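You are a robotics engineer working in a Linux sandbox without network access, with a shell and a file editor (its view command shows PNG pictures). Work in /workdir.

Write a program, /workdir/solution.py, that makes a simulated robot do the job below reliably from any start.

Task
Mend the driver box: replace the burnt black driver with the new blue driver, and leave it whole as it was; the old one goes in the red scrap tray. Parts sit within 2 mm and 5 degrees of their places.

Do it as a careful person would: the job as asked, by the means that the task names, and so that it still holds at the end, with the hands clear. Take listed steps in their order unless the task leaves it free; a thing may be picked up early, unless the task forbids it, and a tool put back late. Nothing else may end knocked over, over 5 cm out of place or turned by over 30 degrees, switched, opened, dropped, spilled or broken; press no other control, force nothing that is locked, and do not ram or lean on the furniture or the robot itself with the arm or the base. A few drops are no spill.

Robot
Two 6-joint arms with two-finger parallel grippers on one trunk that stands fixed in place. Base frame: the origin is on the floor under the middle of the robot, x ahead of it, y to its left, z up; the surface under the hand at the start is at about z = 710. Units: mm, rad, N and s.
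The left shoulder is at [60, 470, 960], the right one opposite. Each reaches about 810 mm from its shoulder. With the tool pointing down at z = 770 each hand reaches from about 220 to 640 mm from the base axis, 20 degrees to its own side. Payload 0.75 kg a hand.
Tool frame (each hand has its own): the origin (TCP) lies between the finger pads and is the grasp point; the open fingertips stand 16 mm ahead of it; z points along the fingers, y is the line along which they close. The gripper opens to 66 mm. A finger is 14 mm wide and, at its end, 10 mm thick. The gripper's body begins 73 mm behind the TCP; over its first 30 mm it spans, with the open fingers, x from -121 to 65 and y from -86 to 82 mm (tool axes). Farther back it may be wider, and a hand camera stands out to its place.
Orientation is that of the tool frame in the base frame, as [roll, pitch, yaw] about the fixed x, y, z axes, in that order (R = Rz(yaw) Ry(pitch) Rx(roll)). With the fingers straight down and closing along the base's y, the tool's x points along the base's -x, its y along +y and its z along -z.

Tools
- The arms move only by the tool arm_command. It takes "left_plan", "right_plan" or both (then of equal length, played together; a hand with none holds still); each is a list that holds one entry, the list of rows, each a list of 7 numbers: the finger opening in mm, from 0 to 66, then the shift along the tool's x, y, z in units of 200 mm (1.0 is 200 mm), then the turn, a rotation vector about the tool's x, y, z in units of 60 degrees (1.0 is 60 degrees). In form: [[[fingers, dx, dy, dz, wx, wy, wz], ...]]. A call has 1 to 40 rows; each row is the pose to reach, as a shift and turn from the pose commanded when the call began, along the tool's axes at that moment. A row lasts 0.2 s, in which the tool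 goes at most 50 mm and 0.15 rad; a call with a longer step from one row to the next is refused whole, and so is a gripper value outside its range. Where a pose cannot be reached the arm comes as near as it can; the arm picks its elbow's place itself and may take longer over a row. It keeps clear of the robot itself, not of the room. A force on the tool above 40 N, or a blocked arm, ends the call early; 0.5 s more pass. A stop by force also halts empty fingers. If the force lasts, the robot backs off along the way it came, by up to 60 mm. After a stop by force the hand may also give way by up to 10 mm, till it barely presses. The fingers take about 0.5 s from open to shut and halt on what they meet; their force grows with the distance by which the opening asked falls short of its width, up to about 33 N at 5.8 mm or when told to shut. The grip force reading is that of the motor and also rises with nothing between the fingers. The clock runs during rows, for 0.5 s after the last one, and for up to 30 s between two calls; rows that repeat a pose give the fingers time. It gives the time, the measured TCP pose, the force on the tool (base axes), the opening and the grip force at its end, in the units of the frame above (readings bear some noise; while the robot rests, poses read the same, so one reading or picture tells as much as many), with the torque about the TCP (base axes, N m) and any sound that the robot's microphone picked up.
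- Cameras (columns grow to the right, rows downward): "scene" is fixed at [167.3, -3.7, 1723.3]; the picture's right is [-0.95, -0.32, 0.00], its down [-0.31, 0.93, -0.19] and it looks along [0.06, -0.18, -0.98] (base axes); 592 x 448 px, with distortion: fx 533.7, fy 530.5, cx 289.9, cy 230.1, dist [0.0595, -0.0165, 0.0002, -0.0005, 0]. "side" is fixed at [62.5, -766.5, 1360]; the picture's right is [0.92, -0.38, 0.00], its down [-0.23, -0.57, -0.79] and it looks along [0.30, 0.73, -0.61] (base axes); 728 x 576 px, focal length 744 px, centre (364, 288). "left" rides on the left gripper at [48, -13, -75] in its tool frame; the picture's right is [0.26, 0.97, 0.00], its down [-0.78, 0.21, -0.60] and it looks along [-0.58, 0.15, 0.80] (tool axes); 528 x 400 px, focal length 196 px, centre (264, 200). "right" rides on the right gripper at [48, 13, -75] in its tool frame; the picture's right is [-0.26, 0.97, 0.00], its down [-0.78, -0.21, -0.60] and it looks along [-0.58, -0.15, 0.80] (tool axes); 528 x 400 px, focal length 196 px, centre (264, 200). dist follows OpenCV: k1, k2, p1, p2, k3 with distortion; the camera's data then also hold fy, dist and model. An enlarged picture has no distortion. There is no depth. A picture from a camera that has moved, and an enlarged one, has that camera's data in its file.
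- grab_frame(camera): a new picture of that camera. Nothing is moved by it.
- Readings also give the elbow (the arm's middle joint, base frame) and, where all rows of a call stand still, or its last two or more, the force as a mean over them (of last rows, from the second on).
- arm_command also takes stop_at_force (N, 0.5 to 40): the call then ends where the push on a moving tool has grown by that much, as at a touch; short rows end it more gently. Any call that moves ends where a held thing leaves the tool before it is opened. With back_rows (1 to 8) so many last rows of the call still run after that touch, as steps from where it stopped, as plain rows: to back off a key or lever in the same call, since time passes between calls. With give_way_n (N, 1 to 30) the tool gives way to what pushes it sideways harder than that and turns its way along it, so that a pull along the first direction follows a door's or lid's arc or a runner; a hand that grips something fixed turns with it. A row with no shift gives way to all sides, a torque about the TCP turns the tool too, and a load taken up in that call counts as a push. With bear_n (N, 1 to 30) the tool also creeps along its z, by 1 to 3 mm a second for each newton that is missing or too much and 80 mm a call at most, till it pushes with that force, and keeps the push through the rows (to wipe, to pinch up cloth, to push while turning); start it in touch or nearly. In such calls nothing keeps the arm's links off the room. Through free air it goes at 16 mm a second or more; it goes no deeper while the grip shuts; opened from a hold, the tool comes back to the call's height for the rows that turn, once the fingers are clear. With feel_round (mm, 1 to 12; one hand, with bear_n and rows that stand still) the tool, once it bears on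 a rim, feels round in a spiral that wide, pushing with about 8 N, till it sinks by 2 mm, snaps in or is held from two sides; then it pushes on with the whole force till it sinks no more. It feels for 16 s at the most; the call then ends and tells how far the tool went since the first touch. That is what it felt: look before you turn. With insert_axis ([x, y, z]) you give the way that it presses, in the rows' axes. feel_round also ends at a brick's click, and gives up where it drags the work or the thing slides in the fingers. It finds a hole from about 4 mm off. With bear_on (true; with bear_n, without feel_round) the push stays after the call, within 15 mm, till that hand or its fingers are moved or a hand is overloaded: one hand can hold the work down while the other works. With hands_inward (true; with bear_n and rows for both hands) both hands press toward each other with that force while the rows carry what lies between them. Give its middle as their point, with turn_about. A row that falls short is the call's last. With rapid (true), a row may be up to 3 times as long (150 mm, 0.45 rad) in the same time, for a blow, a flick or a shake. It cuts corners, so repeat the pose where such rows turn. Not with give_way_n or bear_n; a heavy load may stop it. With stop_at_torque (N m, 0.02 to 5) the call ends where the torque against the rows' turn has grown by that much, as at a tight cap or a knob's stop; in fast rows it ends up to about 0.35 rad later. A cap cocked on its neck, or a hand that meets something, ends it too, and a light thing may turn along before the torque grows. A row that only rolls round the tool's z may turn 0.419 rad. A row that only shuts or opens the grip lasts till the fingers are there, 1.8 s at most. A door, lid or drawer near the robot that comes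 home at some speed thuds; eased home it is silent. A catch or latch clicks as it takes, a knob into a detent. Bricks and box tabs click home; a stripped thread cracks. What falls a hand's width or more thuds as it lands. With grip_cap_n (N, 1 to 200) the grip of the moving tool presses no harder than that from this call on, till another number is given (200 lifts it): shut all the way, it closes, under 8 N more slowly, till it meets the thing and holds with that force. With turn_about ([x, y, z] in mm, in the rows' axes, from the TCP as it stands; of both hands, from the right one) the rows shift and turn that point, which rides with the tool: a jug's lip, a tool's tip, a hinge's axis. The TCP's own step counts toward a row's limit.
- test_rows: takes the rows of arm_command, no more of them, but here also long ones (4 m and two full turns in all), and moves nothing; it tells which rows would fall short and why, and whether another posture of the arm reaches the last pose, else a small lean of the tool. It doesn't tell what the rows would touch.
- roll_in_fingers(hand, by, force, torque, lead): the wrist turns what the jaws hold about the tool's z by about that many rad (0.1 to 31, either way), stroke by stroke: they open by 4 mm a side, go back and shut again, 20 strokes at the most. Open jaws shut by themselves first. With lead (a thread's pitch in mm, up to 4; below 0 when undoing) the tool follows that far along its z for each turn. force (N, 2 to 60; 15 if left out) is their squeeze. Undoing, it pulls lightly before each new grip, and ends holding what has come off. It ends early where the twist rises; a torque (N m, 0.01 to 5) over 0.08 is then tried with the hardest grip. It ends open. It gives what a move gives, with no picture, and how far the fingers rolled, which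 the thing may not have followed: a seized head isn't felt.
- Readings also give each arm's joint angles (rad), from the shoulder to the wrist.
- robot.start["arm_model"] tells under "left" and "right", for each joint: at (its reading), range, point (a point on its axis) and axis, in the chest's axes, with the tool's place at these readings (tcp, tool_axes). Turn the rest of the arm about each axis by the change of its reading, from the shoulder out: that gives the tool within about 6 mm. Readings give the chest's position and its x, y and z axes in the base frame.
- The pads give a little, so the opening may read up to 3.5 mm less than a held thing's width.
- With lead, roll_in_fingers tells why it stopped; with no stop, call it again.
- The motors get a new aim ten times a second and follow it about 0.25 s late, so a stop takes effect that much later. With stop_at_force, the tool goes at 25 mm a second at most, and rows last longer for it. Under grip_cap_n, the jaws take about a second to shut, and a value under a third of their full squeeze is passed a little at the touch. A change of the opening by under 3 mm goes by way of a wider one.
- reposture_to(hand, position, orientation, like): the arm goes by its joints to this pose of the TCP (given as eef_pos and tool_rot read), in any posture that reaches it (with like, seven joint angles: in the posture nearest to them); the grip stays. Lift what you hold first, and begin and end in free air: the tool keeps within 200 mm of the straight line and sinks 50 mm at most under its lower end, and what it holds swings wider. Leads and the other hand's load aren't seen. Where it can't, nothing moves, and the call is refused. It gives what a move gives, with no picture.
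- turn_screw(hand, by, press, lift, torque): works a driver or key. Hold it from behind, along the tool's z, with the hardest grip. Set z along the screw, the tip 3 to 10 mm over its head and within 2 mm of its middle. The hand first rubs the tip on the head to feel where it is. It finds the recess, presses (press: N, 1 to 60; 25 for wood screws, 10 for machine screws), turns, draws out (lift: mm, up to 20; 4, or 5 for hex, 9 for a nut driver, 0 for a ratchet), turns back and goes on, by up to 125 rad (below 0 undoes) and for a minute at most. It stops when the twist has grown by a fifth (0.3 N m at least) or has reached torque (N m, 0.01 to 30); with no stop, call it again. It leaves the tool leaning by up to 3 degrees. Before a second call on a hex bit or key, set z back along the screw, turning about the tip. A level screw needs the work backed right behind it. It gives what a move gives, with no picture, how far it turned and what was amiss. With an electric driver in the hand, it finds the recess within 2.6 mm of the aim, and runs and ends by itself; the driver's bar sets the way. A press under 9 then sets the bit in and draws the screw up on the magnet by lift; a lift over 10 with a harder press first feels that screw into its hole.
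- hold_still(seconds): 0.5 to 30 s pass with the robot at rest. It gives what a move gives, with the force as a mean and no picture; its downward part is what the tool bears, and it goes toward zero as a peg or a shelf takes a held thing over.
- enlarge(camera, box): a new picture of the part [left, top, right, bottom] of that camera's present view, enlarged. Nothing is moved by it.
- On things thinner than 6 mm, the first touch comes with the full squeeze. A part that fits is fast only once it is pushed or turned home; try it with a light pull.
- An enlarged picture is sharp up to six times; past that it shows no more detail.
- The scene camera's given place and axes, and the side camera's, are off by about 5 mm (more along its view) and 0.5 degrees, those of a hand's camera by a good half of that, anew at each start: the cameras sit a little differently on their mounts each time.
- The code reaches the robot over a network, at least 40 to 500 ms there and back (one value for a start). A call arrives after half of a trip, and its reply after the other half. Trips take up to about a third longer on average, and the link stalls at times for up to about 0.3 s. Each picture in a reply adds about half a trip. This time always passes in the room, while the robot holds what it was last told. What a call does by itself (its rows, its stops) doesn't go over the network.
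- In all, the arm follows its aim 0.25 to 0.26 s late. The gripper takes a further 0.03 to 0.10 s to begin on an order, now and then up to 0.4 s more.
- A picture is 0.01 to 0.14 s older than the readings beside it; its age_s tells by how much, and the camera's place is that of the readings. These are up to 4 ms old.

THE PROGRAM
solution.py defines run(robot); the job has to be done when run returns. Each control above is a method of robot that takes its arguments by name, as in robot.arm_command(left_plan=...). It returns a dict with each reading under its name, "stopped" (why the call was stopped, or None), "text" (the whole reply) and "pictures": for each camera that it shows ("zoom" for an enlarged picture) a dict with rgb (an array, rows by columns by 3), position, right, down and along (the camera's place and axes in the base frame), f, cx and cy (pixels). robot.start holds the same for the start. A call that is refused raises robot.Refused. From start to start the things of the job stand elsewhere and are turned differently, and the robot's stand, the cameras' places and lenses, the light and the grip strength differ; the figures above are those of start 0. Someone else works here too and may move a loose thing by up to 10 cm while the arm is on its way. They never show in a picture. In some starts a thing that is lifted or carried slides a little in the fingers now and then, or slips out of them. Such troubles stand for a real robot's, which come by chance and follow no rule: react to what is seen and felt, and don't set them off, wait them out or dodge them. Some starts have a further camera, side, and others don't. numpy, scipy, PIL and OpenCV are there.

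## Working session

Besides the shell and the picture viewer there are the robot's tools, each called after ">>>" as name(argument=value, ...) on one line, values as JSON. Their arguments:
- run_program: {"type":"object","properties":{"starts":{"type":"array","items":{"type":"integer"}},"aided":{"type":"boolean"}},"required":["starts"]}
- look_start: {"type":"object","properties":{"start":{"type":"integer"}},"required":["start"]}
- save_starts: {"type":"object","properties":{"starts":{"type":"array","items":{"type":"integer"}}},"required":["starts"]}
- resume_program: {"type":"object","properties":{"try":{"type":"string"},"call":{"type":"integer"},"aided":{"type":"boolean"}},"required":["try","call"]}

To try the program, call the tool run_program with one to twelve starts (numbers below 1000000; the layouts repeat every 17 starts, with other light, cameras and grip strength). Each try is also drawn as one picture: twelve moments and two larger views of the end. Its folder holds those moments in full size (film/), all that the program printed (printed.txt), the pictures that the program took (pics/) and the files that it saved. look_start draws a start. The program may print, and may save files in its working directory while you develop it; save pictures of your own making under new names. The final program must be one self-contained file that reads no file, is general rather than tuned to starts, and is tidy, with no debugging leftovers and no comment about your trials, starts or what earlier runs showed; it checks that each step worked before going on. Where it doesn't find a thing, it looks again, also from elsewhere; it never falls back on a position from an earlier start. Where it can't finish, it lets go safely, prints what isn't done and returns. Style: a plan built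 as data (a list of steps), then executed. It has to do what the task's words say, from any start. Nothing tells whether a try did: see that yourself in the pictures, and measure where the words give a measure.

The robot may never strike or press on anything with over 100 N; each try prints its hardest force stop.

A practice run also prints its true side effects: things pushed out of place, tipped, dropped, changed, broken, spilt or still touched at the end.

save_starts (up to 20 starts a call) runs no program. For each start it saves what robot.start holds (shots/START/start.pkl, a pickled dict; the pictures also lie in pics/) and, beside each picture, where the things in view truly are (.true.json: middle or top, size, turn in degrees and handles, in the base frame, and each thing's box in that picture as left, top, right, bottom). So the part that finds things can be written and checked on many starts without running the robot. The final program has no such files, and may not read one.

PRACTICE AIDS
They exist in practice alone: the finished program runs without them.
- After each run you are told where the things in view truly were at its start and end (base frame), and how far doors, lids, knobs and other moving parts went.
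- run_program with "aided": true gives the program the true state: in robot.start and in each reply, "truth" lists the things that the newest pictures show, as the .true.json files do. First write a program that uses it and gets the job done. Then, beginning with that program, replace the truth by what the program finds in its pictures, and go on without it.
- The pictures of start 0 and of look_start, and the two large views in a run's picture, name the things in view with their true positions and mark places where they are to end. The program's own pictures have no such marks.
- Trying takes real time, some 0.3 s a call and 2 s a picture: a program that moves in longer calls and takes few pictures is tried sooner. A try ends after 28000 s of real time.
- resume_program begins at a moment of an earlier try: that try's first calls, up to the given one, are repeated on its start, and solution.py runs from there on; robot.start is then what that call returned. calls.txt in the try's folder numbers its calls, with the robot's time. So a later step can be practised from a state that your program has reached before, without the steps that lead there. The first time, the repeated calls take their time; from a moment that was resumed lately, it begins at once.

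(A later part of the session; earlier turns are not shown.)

```bash
cd /workdir; cat src/i_job.py
```

```text
# ---------------------------------------------------------------- handling


def moved(A, B):
    twist = twist_between(A, B)
    return length(twist[:3]) > 12 or length(twist[3:]) > 0.15


class Job:
    def __init__(self, robot):
        self.hands = [Hand(robot, side) for side in ("left", "right")]
        self.cameras = [FixedCamera(robot, name) for name in ("scene", "side") if name in robot.start["pictures"]]
        self.bench = Bench()

    # ------------------------------------------------------------ going about

    def load(self, hand):
        """The part that a hand holds. One that has left the fingers is noted as lost."""
        for part in self.bench.parts:
            if part.hand is hand:
                if hand.holds(part.grasp):
                    return part
                part.last_pose, part.hand = hand.pose @ part.hold, None
                raise Trouble(f"the {part.name} slipped out of the fingers")

    def go(self, hand, goal, opening=None):
        hand.move(*plan_way(self.bench, hand, goal, self.load(hand), opening), opening=opening)
        self.load(hand)

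    def park(self, hand):
        side = 1 if hand.side == "left" else -1
        place = pose((300, 340 * side, 1020), pointing_down(-side * np.radians(50), np.radians(25)))
        if length((hand.pose - place)[:3, 3]) > 45:
            self.go(hand, place)

    def travel(self, hand, goal, opening=None):
        """Take a hand to a pose, with the other one out of the way."""
        self.park(self.hands[hand is self.hands[0]])
        self.go(hand, goal, opening)

    def look_from_above(self, point, distance, facing=None):
        free = [hand for hand in self.hands if not self.load(hand)]
        hand, lookout = plan_lookout(self.bench, free, point, distance, facing)
        self.travel(hand, lookout, OPEN)
        return hand

    # ------------------------------------------------------------ looking

    def survey(self):
        """Find the box, sight each free hand on it, and find the trays, the leaflet and the bare table."""
        bench = self.bench
        for hand in self.hands:
            self.park(hand)
        for camera in self.cameras + self.hands:
            views = [camera.look()]
            fit = find_box(bench, views[0], *WHOLE_BENCH)
            if fit is not None:
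                break
        else:
            raise Trouble("the box is nowhere to be seen")
        bench.box = on_level(fit.pose, BOARD_Z)
        bench.table = bare_table(bench, views[0])
        for hand in self.hands:
            if not self.load(hand):
                self.travel(hand, plan_lookout(bench, [hand], bench.box[:3, 3], 280, 0.0)[1], OPEN)
                if len(hand.finger_views) < 3:
                    hand.find_fingers()
                views.append(see_box(bench, hand, hand.look()))
        bench.scrap_tray = bench.spares_tray = bench.leaflet = None
        bench.scrap_tray = find_flat(bench, SCRAP_PATTERN, views, *WHOLE_BENCH)
        bench.spares_tray = find_flat(bench, SPARES_PATTERN, views, *WHOLE_BENCH)
        bench.leaflet = find_flat(bench, LEAFLET_PATTERN, views, *WHOLE_BENCH, np.radians(range(-45, 46, 3)))

    def search(self, part):
        """Find a part whose place isn't known: with the fixed cameras, then with the hands from place to place."""
        bench = self.bench
        if part.last_pose is None:
            part.last_pose = bench.box
        for hand in self.hands:
            self.park(hand)
        before = part.last_pose
        if any(find_loose(bench, part, camera, 450) for camera in self.cameras):
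            part.confirmed = not moved(before, part.pose)
            return
        for x, y, facing in ((0, 0, None), (60, 0, np.pi / 2), (60, 0, -np.pi / 2), (0, 180, None), (0, -180, None)):
            point = np.array([*(part.last_pose[:2, 3] + (x, y)), TABLE_Z])
            if find_loose(bench, part, self.look_from_above(point, 260, facing), 450):
                return
        raise Trouble(f"the {part.name} is nowhere to be seen")

    def observe(self, hand, part):
        """Renew a part's pose from a hand that is near it. From some sides a part hardly shows; it is then taken
        to be where the fixed cameras have seen it again."""
        if part.plugged:
            see_box(self.bench, hand, hand.look())
        elif not find_loose(self.bench, part, hand, 140) and not part.confirmed:
            part.doubted = True
            raise Trouble(f"the {part.name} is not where it was")

    def close_view(self, part, hand):
        """A view of a part near its home, with enough of the box to tell where that is."""
        if part is self.bench.hood:
            return hand.look()
        nearby = apply(self.bench.box @ part.home, list(product((-25, 45), (-45, 45), (0, 20))))
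        return hand.look(np.vstack([nearby, apply(self.bench.pose_of(part), part.shape.corners)]))

    def offset(self, part):
        """Measure how far a held part is from its home, along and about the box's axes."""
        bench, hand = self.bench, part.hand
        self.load(hand)
        view = self.close_view(part, hand)
        if not see_hold(bench, part, view):
            raise Trouble(f"the {part.name} sits badly in the fingers")
        see_box(bench, hand, view, (5, 3, 2, 1, 0.6))
        return twist_between(part.home, inverse(bench.box) @ bench.pose_of(part))

    # ------------------------------------------------------------ taking and leaving

    def reach_for(self, part, hand, grasp):
        """Bring the open fingers round a part. Tells whether it lay where it was thought to."""
        expected = self.bench.pose_of(part)
        top = apply(expected, part.shape.corners)[:, 2].max()
        for distance in max(60.0, top + 40 - (expected @ grasp.pose)[2, 3]), 24.0:
            goal = backed(self.bench.pose_of(part) @ grasp.pose, distance)
            if distance > 24:
                self.travel(hand, goal, grasp.opening)
            else:
                hand.move(goal, pace=12)
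            self.observe(hand, part)
            if moved(expected, self.bench.pose_of(part)):
                return False
        hand.descend(self.bench.pose_of(part) @ grasp.pose)
        return True

    def take(self, part, hand, grasp):
        hand.ease()
        hand.grip(SHUT)
        if not -4 < hand.width - grasp.width < 2:
            width = hand.width
            self.withdraw(hand, grasp.opening)
            raise Trouble(f"the fingers shut to {width:.0f} mm, which is not on the {part.name}")
        resting_at = self.bench.pose_of(part)
        part.hand, part.grasp, part.hold = hand, grasp, squared(inverse(grasp.pose))
        part.plugged, part.pose = False, None
        if over(CLOSED_BOX, self.bench.box, resting_at[:3, 3]):
            self.unplug(part)
        hand.move(raised(resting_at @ grasp.pose, 40), pace=10, touching=True)
        self.load(hand)

    def unplug(self, part):
        """Pull harder bit by bit, so that the hand doesn't fly up when the part lets go."""
        hand, gripped = part.hand, part.hand.pose
        hand.heard = ""
        for pull in 4, 7, 10, 13, 17, 22:
            hand.push(gripped, pull)
            self.load(hand)
            if "pop" in hand.heard or hand.pose[2, 3] > gripped[2, 3] + 6:
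                return
        part.hand, part.plugged = None, True
        hand.ease()
        self.withdraw(hand, part.grasp.opening)
        raise Trouble(f"the {part.name} does not come off")

    def withdraw(self, hand, opening):
        hand.grip(opening)
        hand.move(raised(hand.pose, 45), pace=10, touching=True)

    def let_go(self, part):
        hand = part.hand
        part.pose = part.last_pose = self.bench.pose_of(part)
        part.hand, part.doubted = None, False
        self.withdraw(hand, part.grasp.opening)

    def set_down(self, part, place):
        """Lower a held part till the surface bears it, and let go."""
        hand = part.hand
        goal = place @ inverse(part.hold)
        hand.move(raised(goal, 12), pace=10)
        for depth in (4, 9, 14, 19):
            hand.move(raised(goal, -depth), pace=4, touching=True)
            self.load(hand)
            if hand.pose[2, 3] > goal[2, 3] - depth + 2.5:
                break
        hand.ease()
        self.let_go(part)
        part.pose = part.last_pose = self.bench.settled(part, part.pose)

    def plug_in(self, part):
        """Lower a held part onto its home till it touches squarely, then push till it clicks. The catch is weak,
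        so the hand keeps leaning on the part a little till the fingers are open."""
        bench, hand = self.bench, part.hand

        def over_home(x, y, z):
            return bench.box @ pose((x, y, z)) @ part.home @ inverse(part.hold)

        lead, may_have_slid = np.zeros(2), True
        for _ in range(8):
            hand.move(over_home(*lead, part.touch + 9), pace=8)
            if may_have_slid:
                self.offset(part)
            hand.heard = ""
            hand.move(over_home(*lead, part.touch - 2), pace=4, touching=True)
            miss = self.offset(part)
            may_have_slid = square = np.all(np.abs(miss[[0, 1, 3, 4, 5]]) < part.leeway)
            if square:
                for force in 8, 13, 18:
                    if not attempt(hand.push, over_home(*miss[:2], 0), -force) or hand.latched:
                        break
                hand.push(hand.pose, -0.5)
                if hand.latched:
                    return self.let_go(part)
            lead -= 0.7 * np.clip(miss[:2], -3, 3)
        raise Trouble(f"the {part.name} does not go in")

    def check_seated(self, part, hand):
        bench, part.plugged = self.bench, True
        view = see_box(bench, hand, self.close_view(part, hand))
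        fitting = fit_slotted if part is bench.hood else fit_shape
        home = bench.box @ part.home
        fit = fitting(part.shape, home, [view], (3, 2, 1, 0.6), [2] * 3 + [0.04] * 3, bench.bodies(part))
        off = twist_between(home, fit.pose)
        if not hand.latched or fit.share < 0.5 or length(off[:3]) > 2 or length(off[3:]) > np.radians(5):
            part.plugged = False
            raise Trouble(f"the {part.name} is not fast in its place")

    def pick_up(self, part, hand, grasp):
        try:
            if self.reach_for(part, hand, grasp):
                self.take(part, hand, grasp)
        except Trouble:
            part.doubted = True
            raise
        finally:
            part.confirmed = False
        self.check_hold(part)

    def check_hold(self, part):
        """The burnt driver is as dark as the fingers, and need not land precisely."""
        if part.hand and part is not self.bench.burnt:
            see_hold(self.bench, part, part.hand.look(apply(self.bench.pose_of(part), part.shape.corners * 1.5)))

    def put_away(self, part, place, may_leave=None):
        hand = part.hand
        self.travel(hand, raised(place @ inverse(part.hold), part.hover))
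        if not may_leave or may_leave(hand):
            self.check_hold(part)
            self.set_down(part, place)
            self.observe(hand, part)

    def put_home(self, part):
        """The hood hides the box from the hand that holds it, so that hand first looks from beside it."""
        bench, hand = self.bench, part.hand

        def above():
            return raised(bench.box @ part.home @ inverse(part.hold), part.hover)

        if part is bench.hood:
            self.travel(hand, plan_sidestep(bench, part, above()))
            see_box(bench, hand, hand.look(), (16, 12, 8, 5, 3, 2, 1, 0.6))
        self.travel(hand, above())
        expected = bench.box
        self.offset(part)
        if not moved(expected, bench.box):
            self.plug_in(part)
            self.check_seated(part, hand)

    def bring(self, part, goals, arrived, plug=False, may_leave=None):
        """Carry a part to one of the places that goals() gives with their costs, changing the grip if need be,
        till arrived() says that it is there."""
        bench = self.bench
        for _ in range(16):
            if part.missing:
                self.search(part)
            if not part.hand and arrived():
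                return
            hand, grasp, place, final = plan_carry(bench, self.hands, part, *goals(), plug)
            held, target = part.hand, (place if part.hand else bench.pose_of(part)) @ grasp.pose
            try:
                if not held:
                    self.pick_up(part, hand, grasp)
                elif final and plug:
                    self.put_home(part)
                else:
                    self.put_away(part, place, final and may_leave)
            except Trouble:
                if not held or hand.holds(grasp):
                    hand.misgivings.append(target)
                raise
        raise Trouble(f"the {part.name} does not get to its place")

    def plug(self, part):
        self.bring(part, lambda: ([self.bench.box @ part.home], 0.0), lambda: part.plugged, plug=True)

    # ------------------------------------------------------------ the steps

    def look_round(self):
        for hand in self.hands:
            if not hand.finger_views:
                hand.find_fingers()
                self.park(hand)
                hand.find_fingers()
        for camera in self.cameras:
            camera.view = camera.look()
        self.survey()
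        self.search(self.bench.spare)

    def take_hood_off(self):
        bench, hood = self.bench, self.bench.hood

        def goals():
            places = free_places(bench, hood, hood.stops[:1], 60)
            if not places:
                raise Trouble("the table has no room for the hood")
            xy = np.array(places)[:, :2, 3]
            to_spare, to_box = (np.linalg.norm(xy - T[:2, 3], axis=1) for T in (bench.spare.last_pose, bench.box))
            return places, np.maximum(0, 190 - to_spare) / 40 + to_box / 300 + np.maximum(0, 170 - abs(xy[:, 1])) / 100

        def stands_aside():
            T = bench.pose_of(hood)
            return T[2, 2] > 0.98 and room_left([T], part_points(hood, room=6.0), bench.solids(hood)[1:])[0] >= 0

        self.bring(hood, goals, stands_aside)

    def find_burnt_driver(self):
        see_slots(self.bench, self.look_from_above(self.bench.box[:3, 3], 200, yaw_of(self.bench.box)))

    def scrap_burnt_driver(self):
        bench, burnt = self.bench, self.bench.burnt

        def tray():
            if bench.scrap_tray is None:
                raise Trouble("the scrap tray is nowhere to be seen")
            return bench.scrap_tray

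        def goals():
            spots = list(product(((0, 0), (-12, 0), (12, 0), (0, -15), (0, 15)), range(0, 360, 30), burnt.stops))
            return ([tray() @ flat_pose(*xy, TRAY_FLOOR, np.radians(yaw)) @ rest for xy, yaw, rest in spots],
                    [length(xy) / 20 + 2 * (1 - rest[2, 2]) for xy, _, rest in spots])

        def lies_in_tray():
            middle = apply(inverse(tray()) @ bench.pose_of(burnt), BURNT_DRIVER.middle)
            return bool(np.all(middle < (42, 47, 30)) and np.all(middle[:2] > (-42, -47)))

        def tray_is_below(hand):
            expected, bench.scrap_tray = tray(), None
            bench.scrap_tray = find_flat(bench, SCRAP_PATTERN, [hand.look()], expected[:2, 3], (140, 140))
            return length((tray() - expected)[:3, 3]) < 12

        self.bring(burnt, goals, lies_in_tray, may_leave=tray_is_below)

    def fit_new_driver(self):
        self.plug(self.bench.spare)

    def put_hood_back(self):
        self.plug(self.bench.hood)

    def clear_hands(self):
        for hand in self.hands:
            self.park(hand)

    # ------------------------------------------------------------ when something has gone wrong

    def free_hands(self):
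        """Note what the hands have lost, and lift them away from the things."""
        for hand in self.hands:
            attempt(self.load, hand)
            if hand.pose[2, 3] < BOARD_Z + 70:
                opening = hand.opening if self.load(hand) else min(OPEN, max(hand.opening, hand.width + 8))
                hand.ease()
                hand.grip(opening)
                hand.move(raised(hand.pose, 35), pace=10, touching=True)

    def find_lost_parts(self):
        for part in self.bench.parts:
            if part.last_pose is not None and part.missing:
                self.search(part)

    def recover(self):
        for remedy in self.free_hands, self.find_lost_parts, self.survey:
            attempt(remedy)

    def lay_down(self, part):
        places = free_places(self.bench, part, part.rests, 24)
        self.put_away(part, plan_carry(self.bench, self.hands, part, places).place)

    def give_up(self):
        attempt(self.free_hands)
        for part in self.bench.parts:
            for _ in range(2):
                if part.hand:
                    attempt(self.lay_down, part)
        attempt(self.clear_hands)


def attempt(action, *arguments):
    """Do something, and tell whether it worked."""
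    try:
        action(*arguments)
    except Trouble as trouble:
        print(f"trouble: {trouble}")
        return False
    return True


PLAN = [("find the box, the trays and the new driver", Job.look_round),
        ("take the hood off and set it down", Job.take_hood_off),
        ("find the burnt driver", Job.find_burnt_driver),
        ("put the burnt driver in the scrap tray", Job.scrap_burnt_driver),
        ("plug the new driver in", Job.fit_new_driver),
        ("put the hood back", Job.put_hood_back),
        ("move the hands clear", Job.clear_hands)]
ATTEMPTS = 7


def run(robot):
    job = Job(robot)
    for number, (words, step) in enumerate(PLAN):
        for failures in range(ATTEMPTS):
            if failures:
                job.recover()
            if attempt(step, job):
                print(f"done: {words}")
                break
        else:
            job.give_up()
            print("not done: " + "; ".join(words for words, _ in PLAN[number:]))
            return
```

```bash
cd /workdir; ./mk.sh; cat src/a_geometry.py src/b_vision.py
```

```text
2075 solution.py
from collections import namedtuple
from copy import copy
from functools import lru_cache
from itertools import product

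import cv2
import numpy as np
from scipy.spatial import ConvexHull
from scipy.spatial.transform import Rotation

# ---------------------------------------------------------------- poses (4 x 4 matrices, mm)

UP = np.array([0.0, 0.0, 1.0])


def turn(vector):
    return Rotation.from_rotvec(vector).as_matrix()


def turn_vector(matrix):
    return Rotation.from_matrix(matrix[:3, :3]).as_rotvec()


def pose(position=(0, 0, 0), rotation=None):
    T = np.eye(4)
    T[:3, 3] = position
    if rotation is not None:
        T[:3, :3] = rotation
    return T


def flat_pose(x, y, z, yaw=0.0):
    return pose((x, y, z), turn((0, 0, yaw)))


def inverse(T):
    return pose(-T[:3, :3].T @ T[:3, 3], T[:3, :3].T)


def apply(T, points):
    return np.asarray(points, float) @ T[:3, :3].T + T[:3, 3]


def shifted(T, shift):
    return pose(shift) @ T


def raised(T, height):
    return shifted(T, (0, 0, height))


def nudged(T, twist, about=None):
    """T shifted by twist[:3] and turned by twist[3:] (base axes) about a point, by default its origin."""
    about = T[:3, 3] if about is None else about
    R = turn(twist[3:])
    return pose(about + twist[:3] - R @ about, R) @ T


def twist_between(A, B, point=(0, 0, 0)):
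    """The shift of a point of A's frame, and the turn, that take A to B (base axes)."""
    return np.r_[apply(B, point) - apply(A, point), turn_vector(B[:3, :3] @ A[:3, :3].T)]


def between(A, B, reach, angle):
    """Evenly spaced poses after A up to B, no farther apart than reach (mm) and angle (rad)."""
    twist = twist_between(A, B)
    count = max(1, int(np.ceil(max(length(twist[:3]) / reach, length(twist[3:]) / angle))))
    return [nudged(A, twist * (k + 1) / count) for k in range(count)]


def apart(poses, T):
    """Roughly how far things of a hand's size at some poses are from one at another."""
    return (np.abs(poses - T)[:, :3] @ (60, 60, 60, 1)).max(1)


def yaw_of(T):
    return np.arctan2(T[1, 0], T[0, 0])


def on_level(T, z):
    return flat_pose(*T[:2, 3], z, yaw_of(T))


def length(vector):
    return float(np.linalg.norm(vector))


# ---------------------------------------------------------------- pictures and the fitting of shapes

NOTHING, YELLOW, BLUE, RED, GREEN, WHITE, SHADE, DARK, METAL, HOLE, SCREEN, BUSY = range(12)


def ramp(value, low, high):
    return np.clip((value - low) / (high - low), 0.0, 1.0)


def colour_shares(rgb):
    """How yellow, blue, red and green each pixel is (0 to 1), indexed by material in the last axis."""
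    r, g, b = np.moveaxis(rgb, -1, 0)
    top = np.maximum(np.maximum(r, g), b) + 12.0
    shares = np.zeros(rgb.shape[:-1] + (GREEN + 1,), np.float32)
    shares[..., YELLOW] = ramp((np.minimum(r, g) - b) / top, 0.12, 0.45) * ramp((r - g) / top, -0.25, -0.08)
    shares[..., BLUE] = ramp((b - r) / top, 0.15, 0.40) * ramp((b - g) / top, 0.02, 0.15)
    shares[..., RED] = ramp((r - g) / top, 0.20, 0.42) * ramp((g - b) / top, 0.35, 0.18)
    shares[..., GREEN] = ramp((g - r) / top, 0.06, 0.25) * ramp((g - b) / top, 0.0, 0.10)
    return shares


class View:
    """A picture with its camera."""

    def __init__(self, picture):
        self.rgb = picture["rgb"].astype(np.float32)
        self.size = np.array(self.rgb.shape[1::-1], float)
        self.eye = np.array(picture["position"], float)
        left, _, right = np.linalg.svd(np.array([picture[k] for k in ("right", "down", "along")], float))
        self.axes = left @ right
        self.focal = np.array([picture["f"], picture.get("fy", picture["f"])], float)
        self.centre = np.array([picture["cx"], picture["cy"]], float)
        self.radial = np.array(picture.get("dist", np.zeros(5)), float)[[0, 1, 4]]
        self.blurred = {}
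        self.screens = []
        self.earlier = None

    @property
    def frame(self):
        return pose(self.eye, self.axes.T)

    def carried(self, T):
        """The same picture with its camera moved by T."""
        view = copy(self)
        view.eye, view.axes = apply(T, self.eye), self.axes @ T[:3, :3].T
        view.screens = [(shape, T @ place) for shape, place in self.screens]
        return view

    def tint(self, colour):
        """How much (0 to 1) of a colour each pixel has.

        DARK stands for grey that is darker than its surroundings, BUSY for whatever is neither plain nor the
        same as in an earlier picture.
        """
        light = cv2.GaussianBlur(self.rgb.max(-1), (0, 0), 0.7) + 4.0
        if colour == BUSY:
            spread = cv2.morphologyEx(np.log(light + 8), cv2.MORPH_GRADIENT, np.ones((5, 5)))
            if self.earlier is not None:
                change = cv2.GaussianBlur(np.log((self.rgb + 12) / (self.earlier + 12)), (0, 0), 1.0)
                spread = np.minimum(spread, 2 * cv2.dilate(np.abs(change).max(-1), np.ones((5, 5))) - 0.04)
            return ramp(spread, 0.07, 0.3)
        shares = colour_shares(self.rgb)
        if colour != DARK:
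            return shares[..., colour]
        width = 2 * int(min(60, 0.05 * self.focal[0])) + 1
        around = cv2.blur(cv2.morphologyEx(light, cv2.MORPH_CLOSE, np.ones((2 * width + 1,) * 2)), (width, width))
        return ramp(light / around, 0.7, 0.45) * (1 - shares.max(-1))

    def unhidden(self, bodies=(), above=-np.inf, colours=()):
        """1 for each pixel that shows neither the camera's own fingers nor what the bodies have above a height or
        in one of the colours."""
        columns, rows = np.meshgrid(*(np.arange(2.0, n, 4.0) for n in self.size))
        rays = self.rays(np.stack([columns.ravel(), rows.ravel()], 1))
        free = np.ones(len(rays), np.float32)
        for group, lowest in ((self.screens, -np.inf), (list(bodies), above)):
            if group:
                depth, material, _ = cast_all(group, self.eye, rays)
                high = self.eye[2] + np.minimum(depth, 1e5) * rays[:, 2] > lowest
                free[np.isfinite(depth) & (high | np.isin(material, colours))] = 0
        return cv2.resize(free.reshape(rows.shape), self.rgb.shape[1::-1], interpolation=cv2.INTER_LINEAR).round()

    def stretch(self, xy):
        r2 = (xy ** 2).sum(-1, keepdims=True)
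        return 1 + r2 * (self.radial[0] + r2 * (self.radial[1] + r2 * self.radial[2]))

    def project(self, points):
        local = (np.asarray(points, float) - self.eye) @ self.axes.T
        depth = np.maximum(local[..., 2], 1e-3)
        xy = np.clip(local[..., :2] / depth[..., None], -8, 8)
        return xy * self.stretch(np.clip(xy, -0.9, 0.9)) * self.focal + self.centre, depth

    def rays(self, pixels):
        """Directions whose multiples by a depth lead from the eye to what the pixels show."""
        xy = seen = (np.asarray(pixels, float) - self.centre) / self.focal
        for _ in range(4 if self.radial.any() else 0):
            xy = seen / self.stretch(xy)
        return xy @ self.axes[:2] + self.axes[2]

    def on_plane(self, pixel, point, normal):
        ray = self.rays(pixel)
        return self.eye + ray * ((point - self.eye) @ normal) / (ray @ normal)

    def inside(self, pixels, margin=0.0):
        return np.all((pixels >= margin) & (pixels <= self.size - margin), -1)

    def sample(self, pixels, blur=0.0):
        blur = round(2 * blur) / 2
        if blur not in self.blurred:
            self.blurred[blur] = cv2.GaussianBlur(self.rgb, (0, 0), blur) if blur else self.rgb
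        return sample_image(self.blurred[blur], pixels)


def sample_image(image, pixels):
    grid = (pixels.reshape(-1, 2) - 0.5).astype(np.float32)
    padded = np.zeros((-(-len(grid) // 512) * 512, 2), np.float32)
    padded[:len(grid)] = grid
    values = cv2.remap(image, padded.reshape(-1, 512, 2), None, cv2.INTER_LINEAR, borderMode=cv2.BORDER_REPLICATE)
    return values.reshape(len(padded), -1)[:len(grid)].reshape(pixels.shape[:-1] + image.shape[2:])


class Shape:
    """Blocks (x0, x1, y0, y1, z0, z1, material, traced) and convex hulls (corners, material, traced edges).

    Points along the traced edges are looked for in pictures; the rest only hides what lies behind it.
    """

    def __init__(self, blocks=(), hulls=(), spacing=1.0):
        self.blocks = list(blocks)
        table = np.array([b[:7] for b in self.blocks], float).reshape(-1, 7)
        self.low, self.high = table[:, 0:6:2], table[:, 1:6:2]
        self.materials = table[:, 6].astype(int)
        self.hulls = [(np.unique(ConvexHull(c).equations.round(6), axis=0), m) for c, m, _ in hulls]
        lines = [line for b in self.blocks if b[7] for line in block_edges(b)]
        lines += [(c[i], c[j]) for c, _, edges in hulls for i, j in edges]
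        corners = np.vstack([self.low, self.high] + [c for c, _, _ in hulls])
        self.corners = np.array(list(product(*zip(corners.min(0), corners.max(0)))))
        self.middle = self.corners.mean(0)
        self.lines = np.array(lines, float).reshape(-1, 2, 3)
        spans = self.lines[:, 1] - self.lines[:, 0]
        counts = np.maximum(1, np.round(np.linalg.norm(spans, axis=1) / spacing)).astype(int)
        self.line_of = np.repeat(np.arange(len(counts)), counts)
        self.place_on_line = np.arange(counts.sum()) - np.repeat(np.cumsum(counts) - counts, counts)
        self.share = (self.place_on_line + 0.5) / counts[self.line_of]
        self.points = self.lines[self.line_of, 0] + self.share[:, None] * spans[self.line_of]
        self.steps = (spans / counts[:, None])[self.line_of]

    def cast(self, T, eye, rays):
        """Depth, material and face number of the first surface along each ray."""
        start = apply(inverse(T), eye).astype(np.float32)
        rays = (rays @ T[:3, :3]).astype(np.float32)
        rays[np.abs(rays) < 1e-7] = 1e-7
        each = np.arange(len(rays))
        depth = np.full(len(rays), np.inf)
        material, face = np.zeros(len(rays), int), np.zeros(len(rays), int)
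        if self.blocks:
            entries, leave = [], np.inf
            for k in range(3):
                a = (self.low[:, k] - start[k]).astype(np.float32) / rays[:, k, None]
                b = (self.high[:, k] - start[k]).astype(np.float32) / rays[:, k, None]
                entries.append(np.minimum(a, b))
                leave = np.minimum(leave, np.maximum(a, b))
            enter = np.maximum(np.maximum(entries[0], entries[1]), entries[2])
            enter[(enter > leave) | (enter < 0)] = np.inf
            first = enter.argmin(1)
            depth = enter[each, first].astype(float)
            hit = np.isfinite(depth)
            material = self.materials[first] * hit
            face = (1 + np.argmax([e[each, first] for e in entries], 0)) * hit
        for planes, stuff in self.hulls:
            slope = rays @ planes[:, :3].T
            crossing = -(planes[:, :3] @ start + planes[:, 3]) / np.where(np.abs(slope) < 1e-9, 1e-9, slope)
            entering = np.where(slope < 0, crossing, -np.inf)
            enter = entering.max(1)
            hit = (enter <= np.where(slope >= 0, crossing, np.inf).min(1)) & (enter > 0) & (enter < depth)
            depth[hit], material[hit], face[hit] = enter[hit], stuff, 4 + entering.argmax(1)[hit]
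        return depth, material, face


def block_edges(block):
    spans = [block[0:2], block[2:4], block[4:6]]
    if spans[2][1] - spans[2][0] < 0.2:
        spans[2] = spans[2][1:]
    for axis in range(3):
        if len(spans[axis]) == 2:
            for rest in product(*(spans[k] for k in range(3) if k != axis)):
                yield [rest[:axis] + (end,) + rest[axis:] for end in spans[axis]]


def cast_all(bodies, eye, rays):
    depth, material, face = bodies[0][0].cast(bodies[0][1], eye, rays)
    for shape, T in bodies[1:]:
        d, m, f = shape.cast(T, eye, rays)
        nearer = d < depth
        depth[nearer], material[nearer], face[nearer] = d[nearer], m[nearer], f[nearer]
    return depth, material, face


Edges = namedtuple("Edges", "view index normals behind ahead")
Match = namedtuple("Match", "view index normals pixels weights expected")
Fit = namedtuple("Fit", "pose share count")


def visible_edges(shape, T, view, others, creases=True):
    """The shape's edge points that the view shows clearly, with the materials on their two sides.

    Creases, the edges within one material, are easily mistaken for one another from afar. A driver's red board
    is thin and counts as one face.
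    """
    points = apply(T, shape.points)
    pixels, depth = view.project(points)
    along = view.project(points + 0.1 * shape.steps @ T[:3, :3].T)[0] - pixels
    pitch = 10 * np.linalg.norm(along, axis=1) + 1e-6
    every = np.ceil(4.0 / pitch).astype(int)
    index = np.flatnonzero(view.inside(pixels, 4) & (depth > 15) & (shape.place_on_line % every == every // 2))
    pixels, depth = pixels[index], depth[index]
    normals = along[index, ::-1] * (-10, 10) / pitch[index, None]
    probes = pixels + np.array([-1.8, -0.3, 0.3, 1.8])[:, None, None] * normals
    hits = cast_all([(shape, T)] + view.screens + list(others), view.eye, view.rays(probes.reshape(-1, 2)))
    far, material, face = (h.reshape(4, -1) for h in hits)
    far = np.minimum(far, 1e5)
    label = material * 64 + face * (material != RED)
    slack = 0.4 + 2.5 * depth / view.focal[0]
    clear = (label[0] == label[1]) & (label[2] == label[3]) & (label[1] != label[2])
    clear &= np.abs(np.minimum(far[1], far[2]) - depth) < slack
    clear &= (material[1] != SCREEN) & (material[2] != SCREEN)
    clear &= (material[1] != material[2]) | (np.isin(material[1], (BLUE, WHITE)) & creases)
    clear &= np.isin(material[1:3], (NOTHING, METAL)).sum(0) < 2
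    return Edges(view, index[clear], normals[clear], material[1][clear], material[2][clear])


BRIGHTNESS = np.array([0, 1, 0, 0, 0, 2, 0, -2, 0, -1, 0])


def brightness_order(behind, ahead):
    """1 where the material ahead is the brighter one, -1 where it is the darker, 0 where it may be either."""
    either = np.isin(behind, (NOTHING, WHITE)) & np.isin(ahead, (NOTHING, WHITE))
    return np.sign(BRIGHTNESS[ahead] - BRIGHTNESS[behind]) * ~(either | (behind == SHADE) | (ahead == SHADE))


def edge_scores(profiles, behind, ahead):
    """How well each place along a colour profile passes from the one material to the other."""
    shares = colour_shares(profiles)
    light = np.log(np.dstack([profiles.mean(-1), profiles[..., ::2]]) + 12.0)
    rise, red_rise, blue_rise = np.moveaxis(light[:, 4:] - light[:, :-4], -1, 0)
    total, terms = np.zeros(rise.shape), np.zeros(len(rise))
    for material, sign in ((behind, -1), (ahead, 1)):
        tinted = (material >= YELLOW) & (material <= GREEN) & (behind != ahead)
        own = shares[np.arange(len(shares)), :, np.where(tinted, material, 0)]
        total += sign * (own[:, 4:] - own[:, :-4])
        terms += tinted
    order = brightness_order(behind, ahead)
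    total += np.tanh(2.5 * order[:, None] * rise)
    terms += order != 0
    plain = terms == 0
    change = np.where(behind[:, None] == BLUE, 3 * np.abs(rise), 8 * np.hypot(rise, 2 * (red_rise - blue_rise)))
    total[plain] = 0.6 * np.tanh(change[plain])
    return total / np.maximum(terms, 1)[:, None]


def edge_contrast(shape, T, view, shifts, width, others=()):
    """For each shift of a pose, how far the steps in brightness across the shape's edges stand out from chance."""
    edges = visible_edges(shape, T, view, others)
    if not len(edges.index):
        return np.zeros(len(shifts))
    pixels, depth = view.project(apply(T, shape.points[edges.index]) + shifts[:, None])
    step = max(1.0, width * view.focal[0] / np.median(depth))
    behind, ahead = (view.sample(pixels + k * step * edges.normals, step / 2).mean(-1) + 12 for k in (-1, 1))
    order, rise = brightness_order(edges.behind, edges.ahead), np.tanh(2 * np.log(ahead / behind))
    return (np.where(order, order * rise, np.abs(rise)) * view.inside(pixels)).sum(1) / np.sqrt(len(order))


def match_edges(shape, T, edges, reach):
    """Look for each edge point across its edge, up to reach (mm) away."""
    view = edges.view
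    pixels, depth = view.project(apply(T, shape.points[edges.index]))
    radius = np.maximum(2.5, reach * view.focal[0] / depth)
    step = float(np.clip(np.median(radius) / 10, 0.8, 4.0))
    half = int(min(24, np.ceil(radius.max() / step))) + 2
    offsets = step * np.arange(-half, half + 1)
    line = pixels[:, None] + offsets[:, None] * edges.normals[:, None]
    aside = step * edges.normals[:, None, ::-1] * (1.3, -1.3)
    blur = 0.5 * step if step > 1 else 0.0
    profiles = sum(view.sample(line + k * aside, blur) for k in (-1, 0, 1)) / 3
    slope = np.linalg.norm(profiles[:, 2:] - profiles[:, :-2], axis=-1)
    peak = (slope[:, 1:-1] >= slope[:, :-2]) & (slope[:, 1:-1] > slope[:, 2:]) & (slope[:, 1:-1] > 3)
    distance = np.abs(offsets[2:-2]) / radius[:, None]
    score = edge_scores(profiles, edges.behind, edges.ahead)
    rated = score * peak * (distance <= 1) * (1 - 0.5 * distance ** 2) * view.inside(line[:, 2:-2], 2)
    each, best = np.arange(len(rated)), rated.argmax(1)
    a, b, c = (slope[each, best + k] for k in range(3))
    found = offsets[best + 2] + step * np.clip(0.5 * (c - a) / np.maximum(2 * b - a - c, 1e-6), -0.5, 0.5)
    good = rated[each, best] > 0.12
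    pixels = pixels + found[:, None] * edges.normals
    weights = np.minimum(1.0, 1.5 * score[each, best]) / step ** 2
    return Match(view, edges.index[good], edges.normals[good], pixels[good], weights[good], len(good))


def edge_errors(points, match):
    pixels, depth = match.view.project(points)
    return ((pixels - match.pixels) * match.normals).sum(1), depth


def fit_shape(shape, T, views, reaches, leeway, others=(), prior=None, pivot=None):
    """Move a shape till its edges lie on the pictures' edges.

    reaches: the search distances (mm) of the rounds. leeway: the shift (mm) and the turn about the pivot (rad)
    by which the pose may differ from the prior one. others: (shape, pose) pairs that may hide it or lie behind it.
    """
    prior = T if prior is None else prior
    centre = shape.middle if pivot is None else apply(inverse(prior), pivot)
    stiffness = np.diag(1.0 / np.asarray(leeway, float) ** 2)
    probe = np.array([0.05] * 3 + [5e-4] * 3)
    agreeing = expected = 0
    for reach in reaches:
        edges = [e for e in (visible_edges(shape, T, v, others, reach <= 1) for v in views) if len(e.index)]
        matches = [match_edges(shape, T, e, reach) for e in edges]
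        expected = sum(m.expected for m in matches)
        for scale in (0.6, 0.4, 0.3, 0.25, 0.2):
            about = apply(T, centre)
            moved = [nudged(T, twist, about) for twist in np.diag(probe)]
            normal, pull, agreeing = stiffness.copy(), stiffness @ twist_between(T, prior, centre), 0
            for m in matches:
                local = shape.points[m.index]
                error, depth = edge_errors(apply(T, local), m)
                slopes = np.stack([edge_errors(apply(M, local), m)[0] - error for M in moved], 1) / probe
                per_mm = m.view.focal[0] / depth
                width = np.maximum(0.6, scale * reach * per_mm)
                weights = m.weights / (1 + (error / width) ** 2) ** 2 / (1 + (0.15 * per_mm) ** 2)
                normal += slopes.T @ (slopes * weights[:, None])
                pull -= slopes.T @ (weights * error)
                agreeing += int((np.abs(error) < np.maximum(0.9, 0.25 * per_mm)).sum())
            T = nudged(T, np.linalg.solve(normal, pull), about)
    return Fit(T, agreeing / max(expected, 1), agreeing)


Pattern = namedtuple("Pattern", "colour points plain")


def pattern(colour, coloured, plain, spacing=12.0):
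    """Strokes (strings of points) on a thing that have a colour, and strokes on or by it that lack it."""
    groups = []
    for strokes in (coloured, plain):
        legs = [(a, b) for stroke in strokes for a, b in zip(np.array(stroke, float), np.array(stroke[1:], float))]
        groups.append(np.vstack([np.linspace(a, b, int(length(b - a) / spacing) + 1, False) for a, b in legs]))
    return Pattern(colour, np.vstack(groups), np.repeat((0, 1), [len(group) for group in groups]))


def find_pattern(wanted, view, z, middle, reach, yaws, hidden_by=(), count=1, cell=5.0):
    """The best places (score up to 1, pose) for a pattern that stands at the height z within reach of middle."""
    margin = int(np.linalg.norm(wanted.points[:, :2], axis=1).max() / cell) + 2
    xs, ys = (m + cell * np.arange(-int(r / cell) - margin, int(r / cell) + margin + 1) for m, r in zip(middle, reach))
    grid = np.stack(np.meshgrid(xs, ys, [0.0], indexing="ij"), -1)[:, :, 0]
    free = view.unhidden(hidden_by, z + wanted.points[:, 2].min())
    layers = np.dstack([view.tint(wanted.colour) * free, free])
    heights, level_of = np.unique(np.round(wanted.points[:, 2] / 7) * 7, return_inverse=True)
    maps = []
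    for height in heights:
        pixels, depth = view.project(grid + (0, 0, z + height))
        shown = np.float32(view.inside(pixels) & (depth > 20))[..., None]
        maps.append(cv2.GaussianBlur(sample_image(layers, pixels) * shown, (0, 0), 0.8))
    nx, ny = len(xs) - 2 * margin, len(ys) - 2 * margin
    scores = np.zeros((len(yaws), nx, ny), np.float32)
    for score, yaw in zip(scores, yaws):
        cells = np.round(apply(flat_pose(0, 0, 0, yaw), wanted.points)[:, :2] / cell).astype(int) + margin
        sums = np.zeros((2, nx, ny, 2), np.float32)
        for (i, j), level, plain in zip(cells, level_of, wanted.plain):
            sums[plain] += maps[level][i:i + nx, j:j + ny]
        tinted, seen = np.moveaxis(sums / np.bincount(wanted.plain)[:, None, None, None], -1, 0)
        score += (tinted[0] / (seen[0] + 0.01) - tinted[1] / (seen[1] + 0.01)) * np.sqrt(seen.min(0))
    found = []
    for _ in range(count):
        k, i, j = np.unravel_index(scores.argmax(), scores.shape)
        found.append((float(scores[k, i, j]), flat_pose(xs[margin + i], ys[margin + j], z, yaws[k])))
        scores[:, max(0, i - margin // 2):i + margin // 2, max(0, j - margin // 2):j + margin // 2] = -1
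    return found


def small_spots(view, colour, z, hidden_by=()):
    """Where (at the height z) the view shows a patch of a colour that is as large as a driver, and how surely."""
    tint = view.tint(colour) * view.unhidden(hidden_by, z + 2, [colour])
    patches = cv2.morphologyEx((tint > 0.3).astype(np.uint8), cv2.MORPH_CLOSE, np.ones((3, 3), np.uint8))
    count, labels, _, middles = cv2.connectedComponentsWithStats(patches)
    amounts = np.bincount(labels.ravel(), tint.ravel(), count)
    spots = []
    for middle, amount in zip(middles[1:] + 0.5, amounts[1:]):
        point = view.on_plane(middle, z * UP, UP)
        depth = view.project(point)[1]
        area = amount * depth ** 3 / length(point - view.eye) / view.focal.prod()
        if depth > 20 and 15 < area < 1100:
            spots.append((min(1.0, area / 120), point))
    return spots


class Likeness:
    """Compares the colours about a point of a view with those that a shape would show there."""

    def __init__(self, view, point, radius, colours, hidden_by=()):
        middle, depth = view.project(point)
        steps = np.linspace(-1, 1, 36) * radius * view.focal[0] / depth
        self.view, self.colours = view, colours
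        self.pixels = middle + np.stack(np.meshgrid(steps, steps), -1).reshape(-1, 2)
        self.rays = view.rays(self.pixels)
        free = view.unhidden(hidden_by, point[2] + 2, colours)
        layers = np.dstack([view.tint(colour) for colour in colours] + [free])
        layers[..., :-1] *= layers[..., -1:]
        self.layers = cv2.GaussianBlur(layers, (0, 0), max(0.5, 0.3 * (steps[1] - steps[0])))

    def sample(self, pixels):
        return sample_image(self.layers, pixels) * self.view.inside(pixels)[:, None]

    def rate(self, shape, T, slide=None):
        """The overlap (0 to 1) of the colours, and the pose. Given the normal of a plane as slide, the shape is
        first shifted in that plane till the middles of the first colour match."""
        material = shape.cast(T, self.view.eye, self.rays)[1]
        drawn = material[:, None] == np.array(self.colours)
        seen = self.sample(self.pixels)
        if slide is not None and drawn[:, 0].any() and seen[:, 0].sum() > 1:
            shift = np.average(self.pixels, 0, seen[:, 0]) - self.pixels[drawn[:, 0]].mean(0)
            seen = self.sample(self.pixels + shift)
            middle = apply(T, shape.middle)
            T = shifted(T, self.view.on_plane(self.view.project(middle)[0] + shift, middle, slide) - middle)
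        counted = material != SCREEN
        drawn, seen = (drawn * seen[:, -1:])[counted], seen[counted, :-1]
        common, either = np.minimum(drawn, seen).sum(0), np.maximum(drawn, seen).sum(0)
        return float(np.average(common / (either + 3), weights=np.sqrt(either + 1))), T
```

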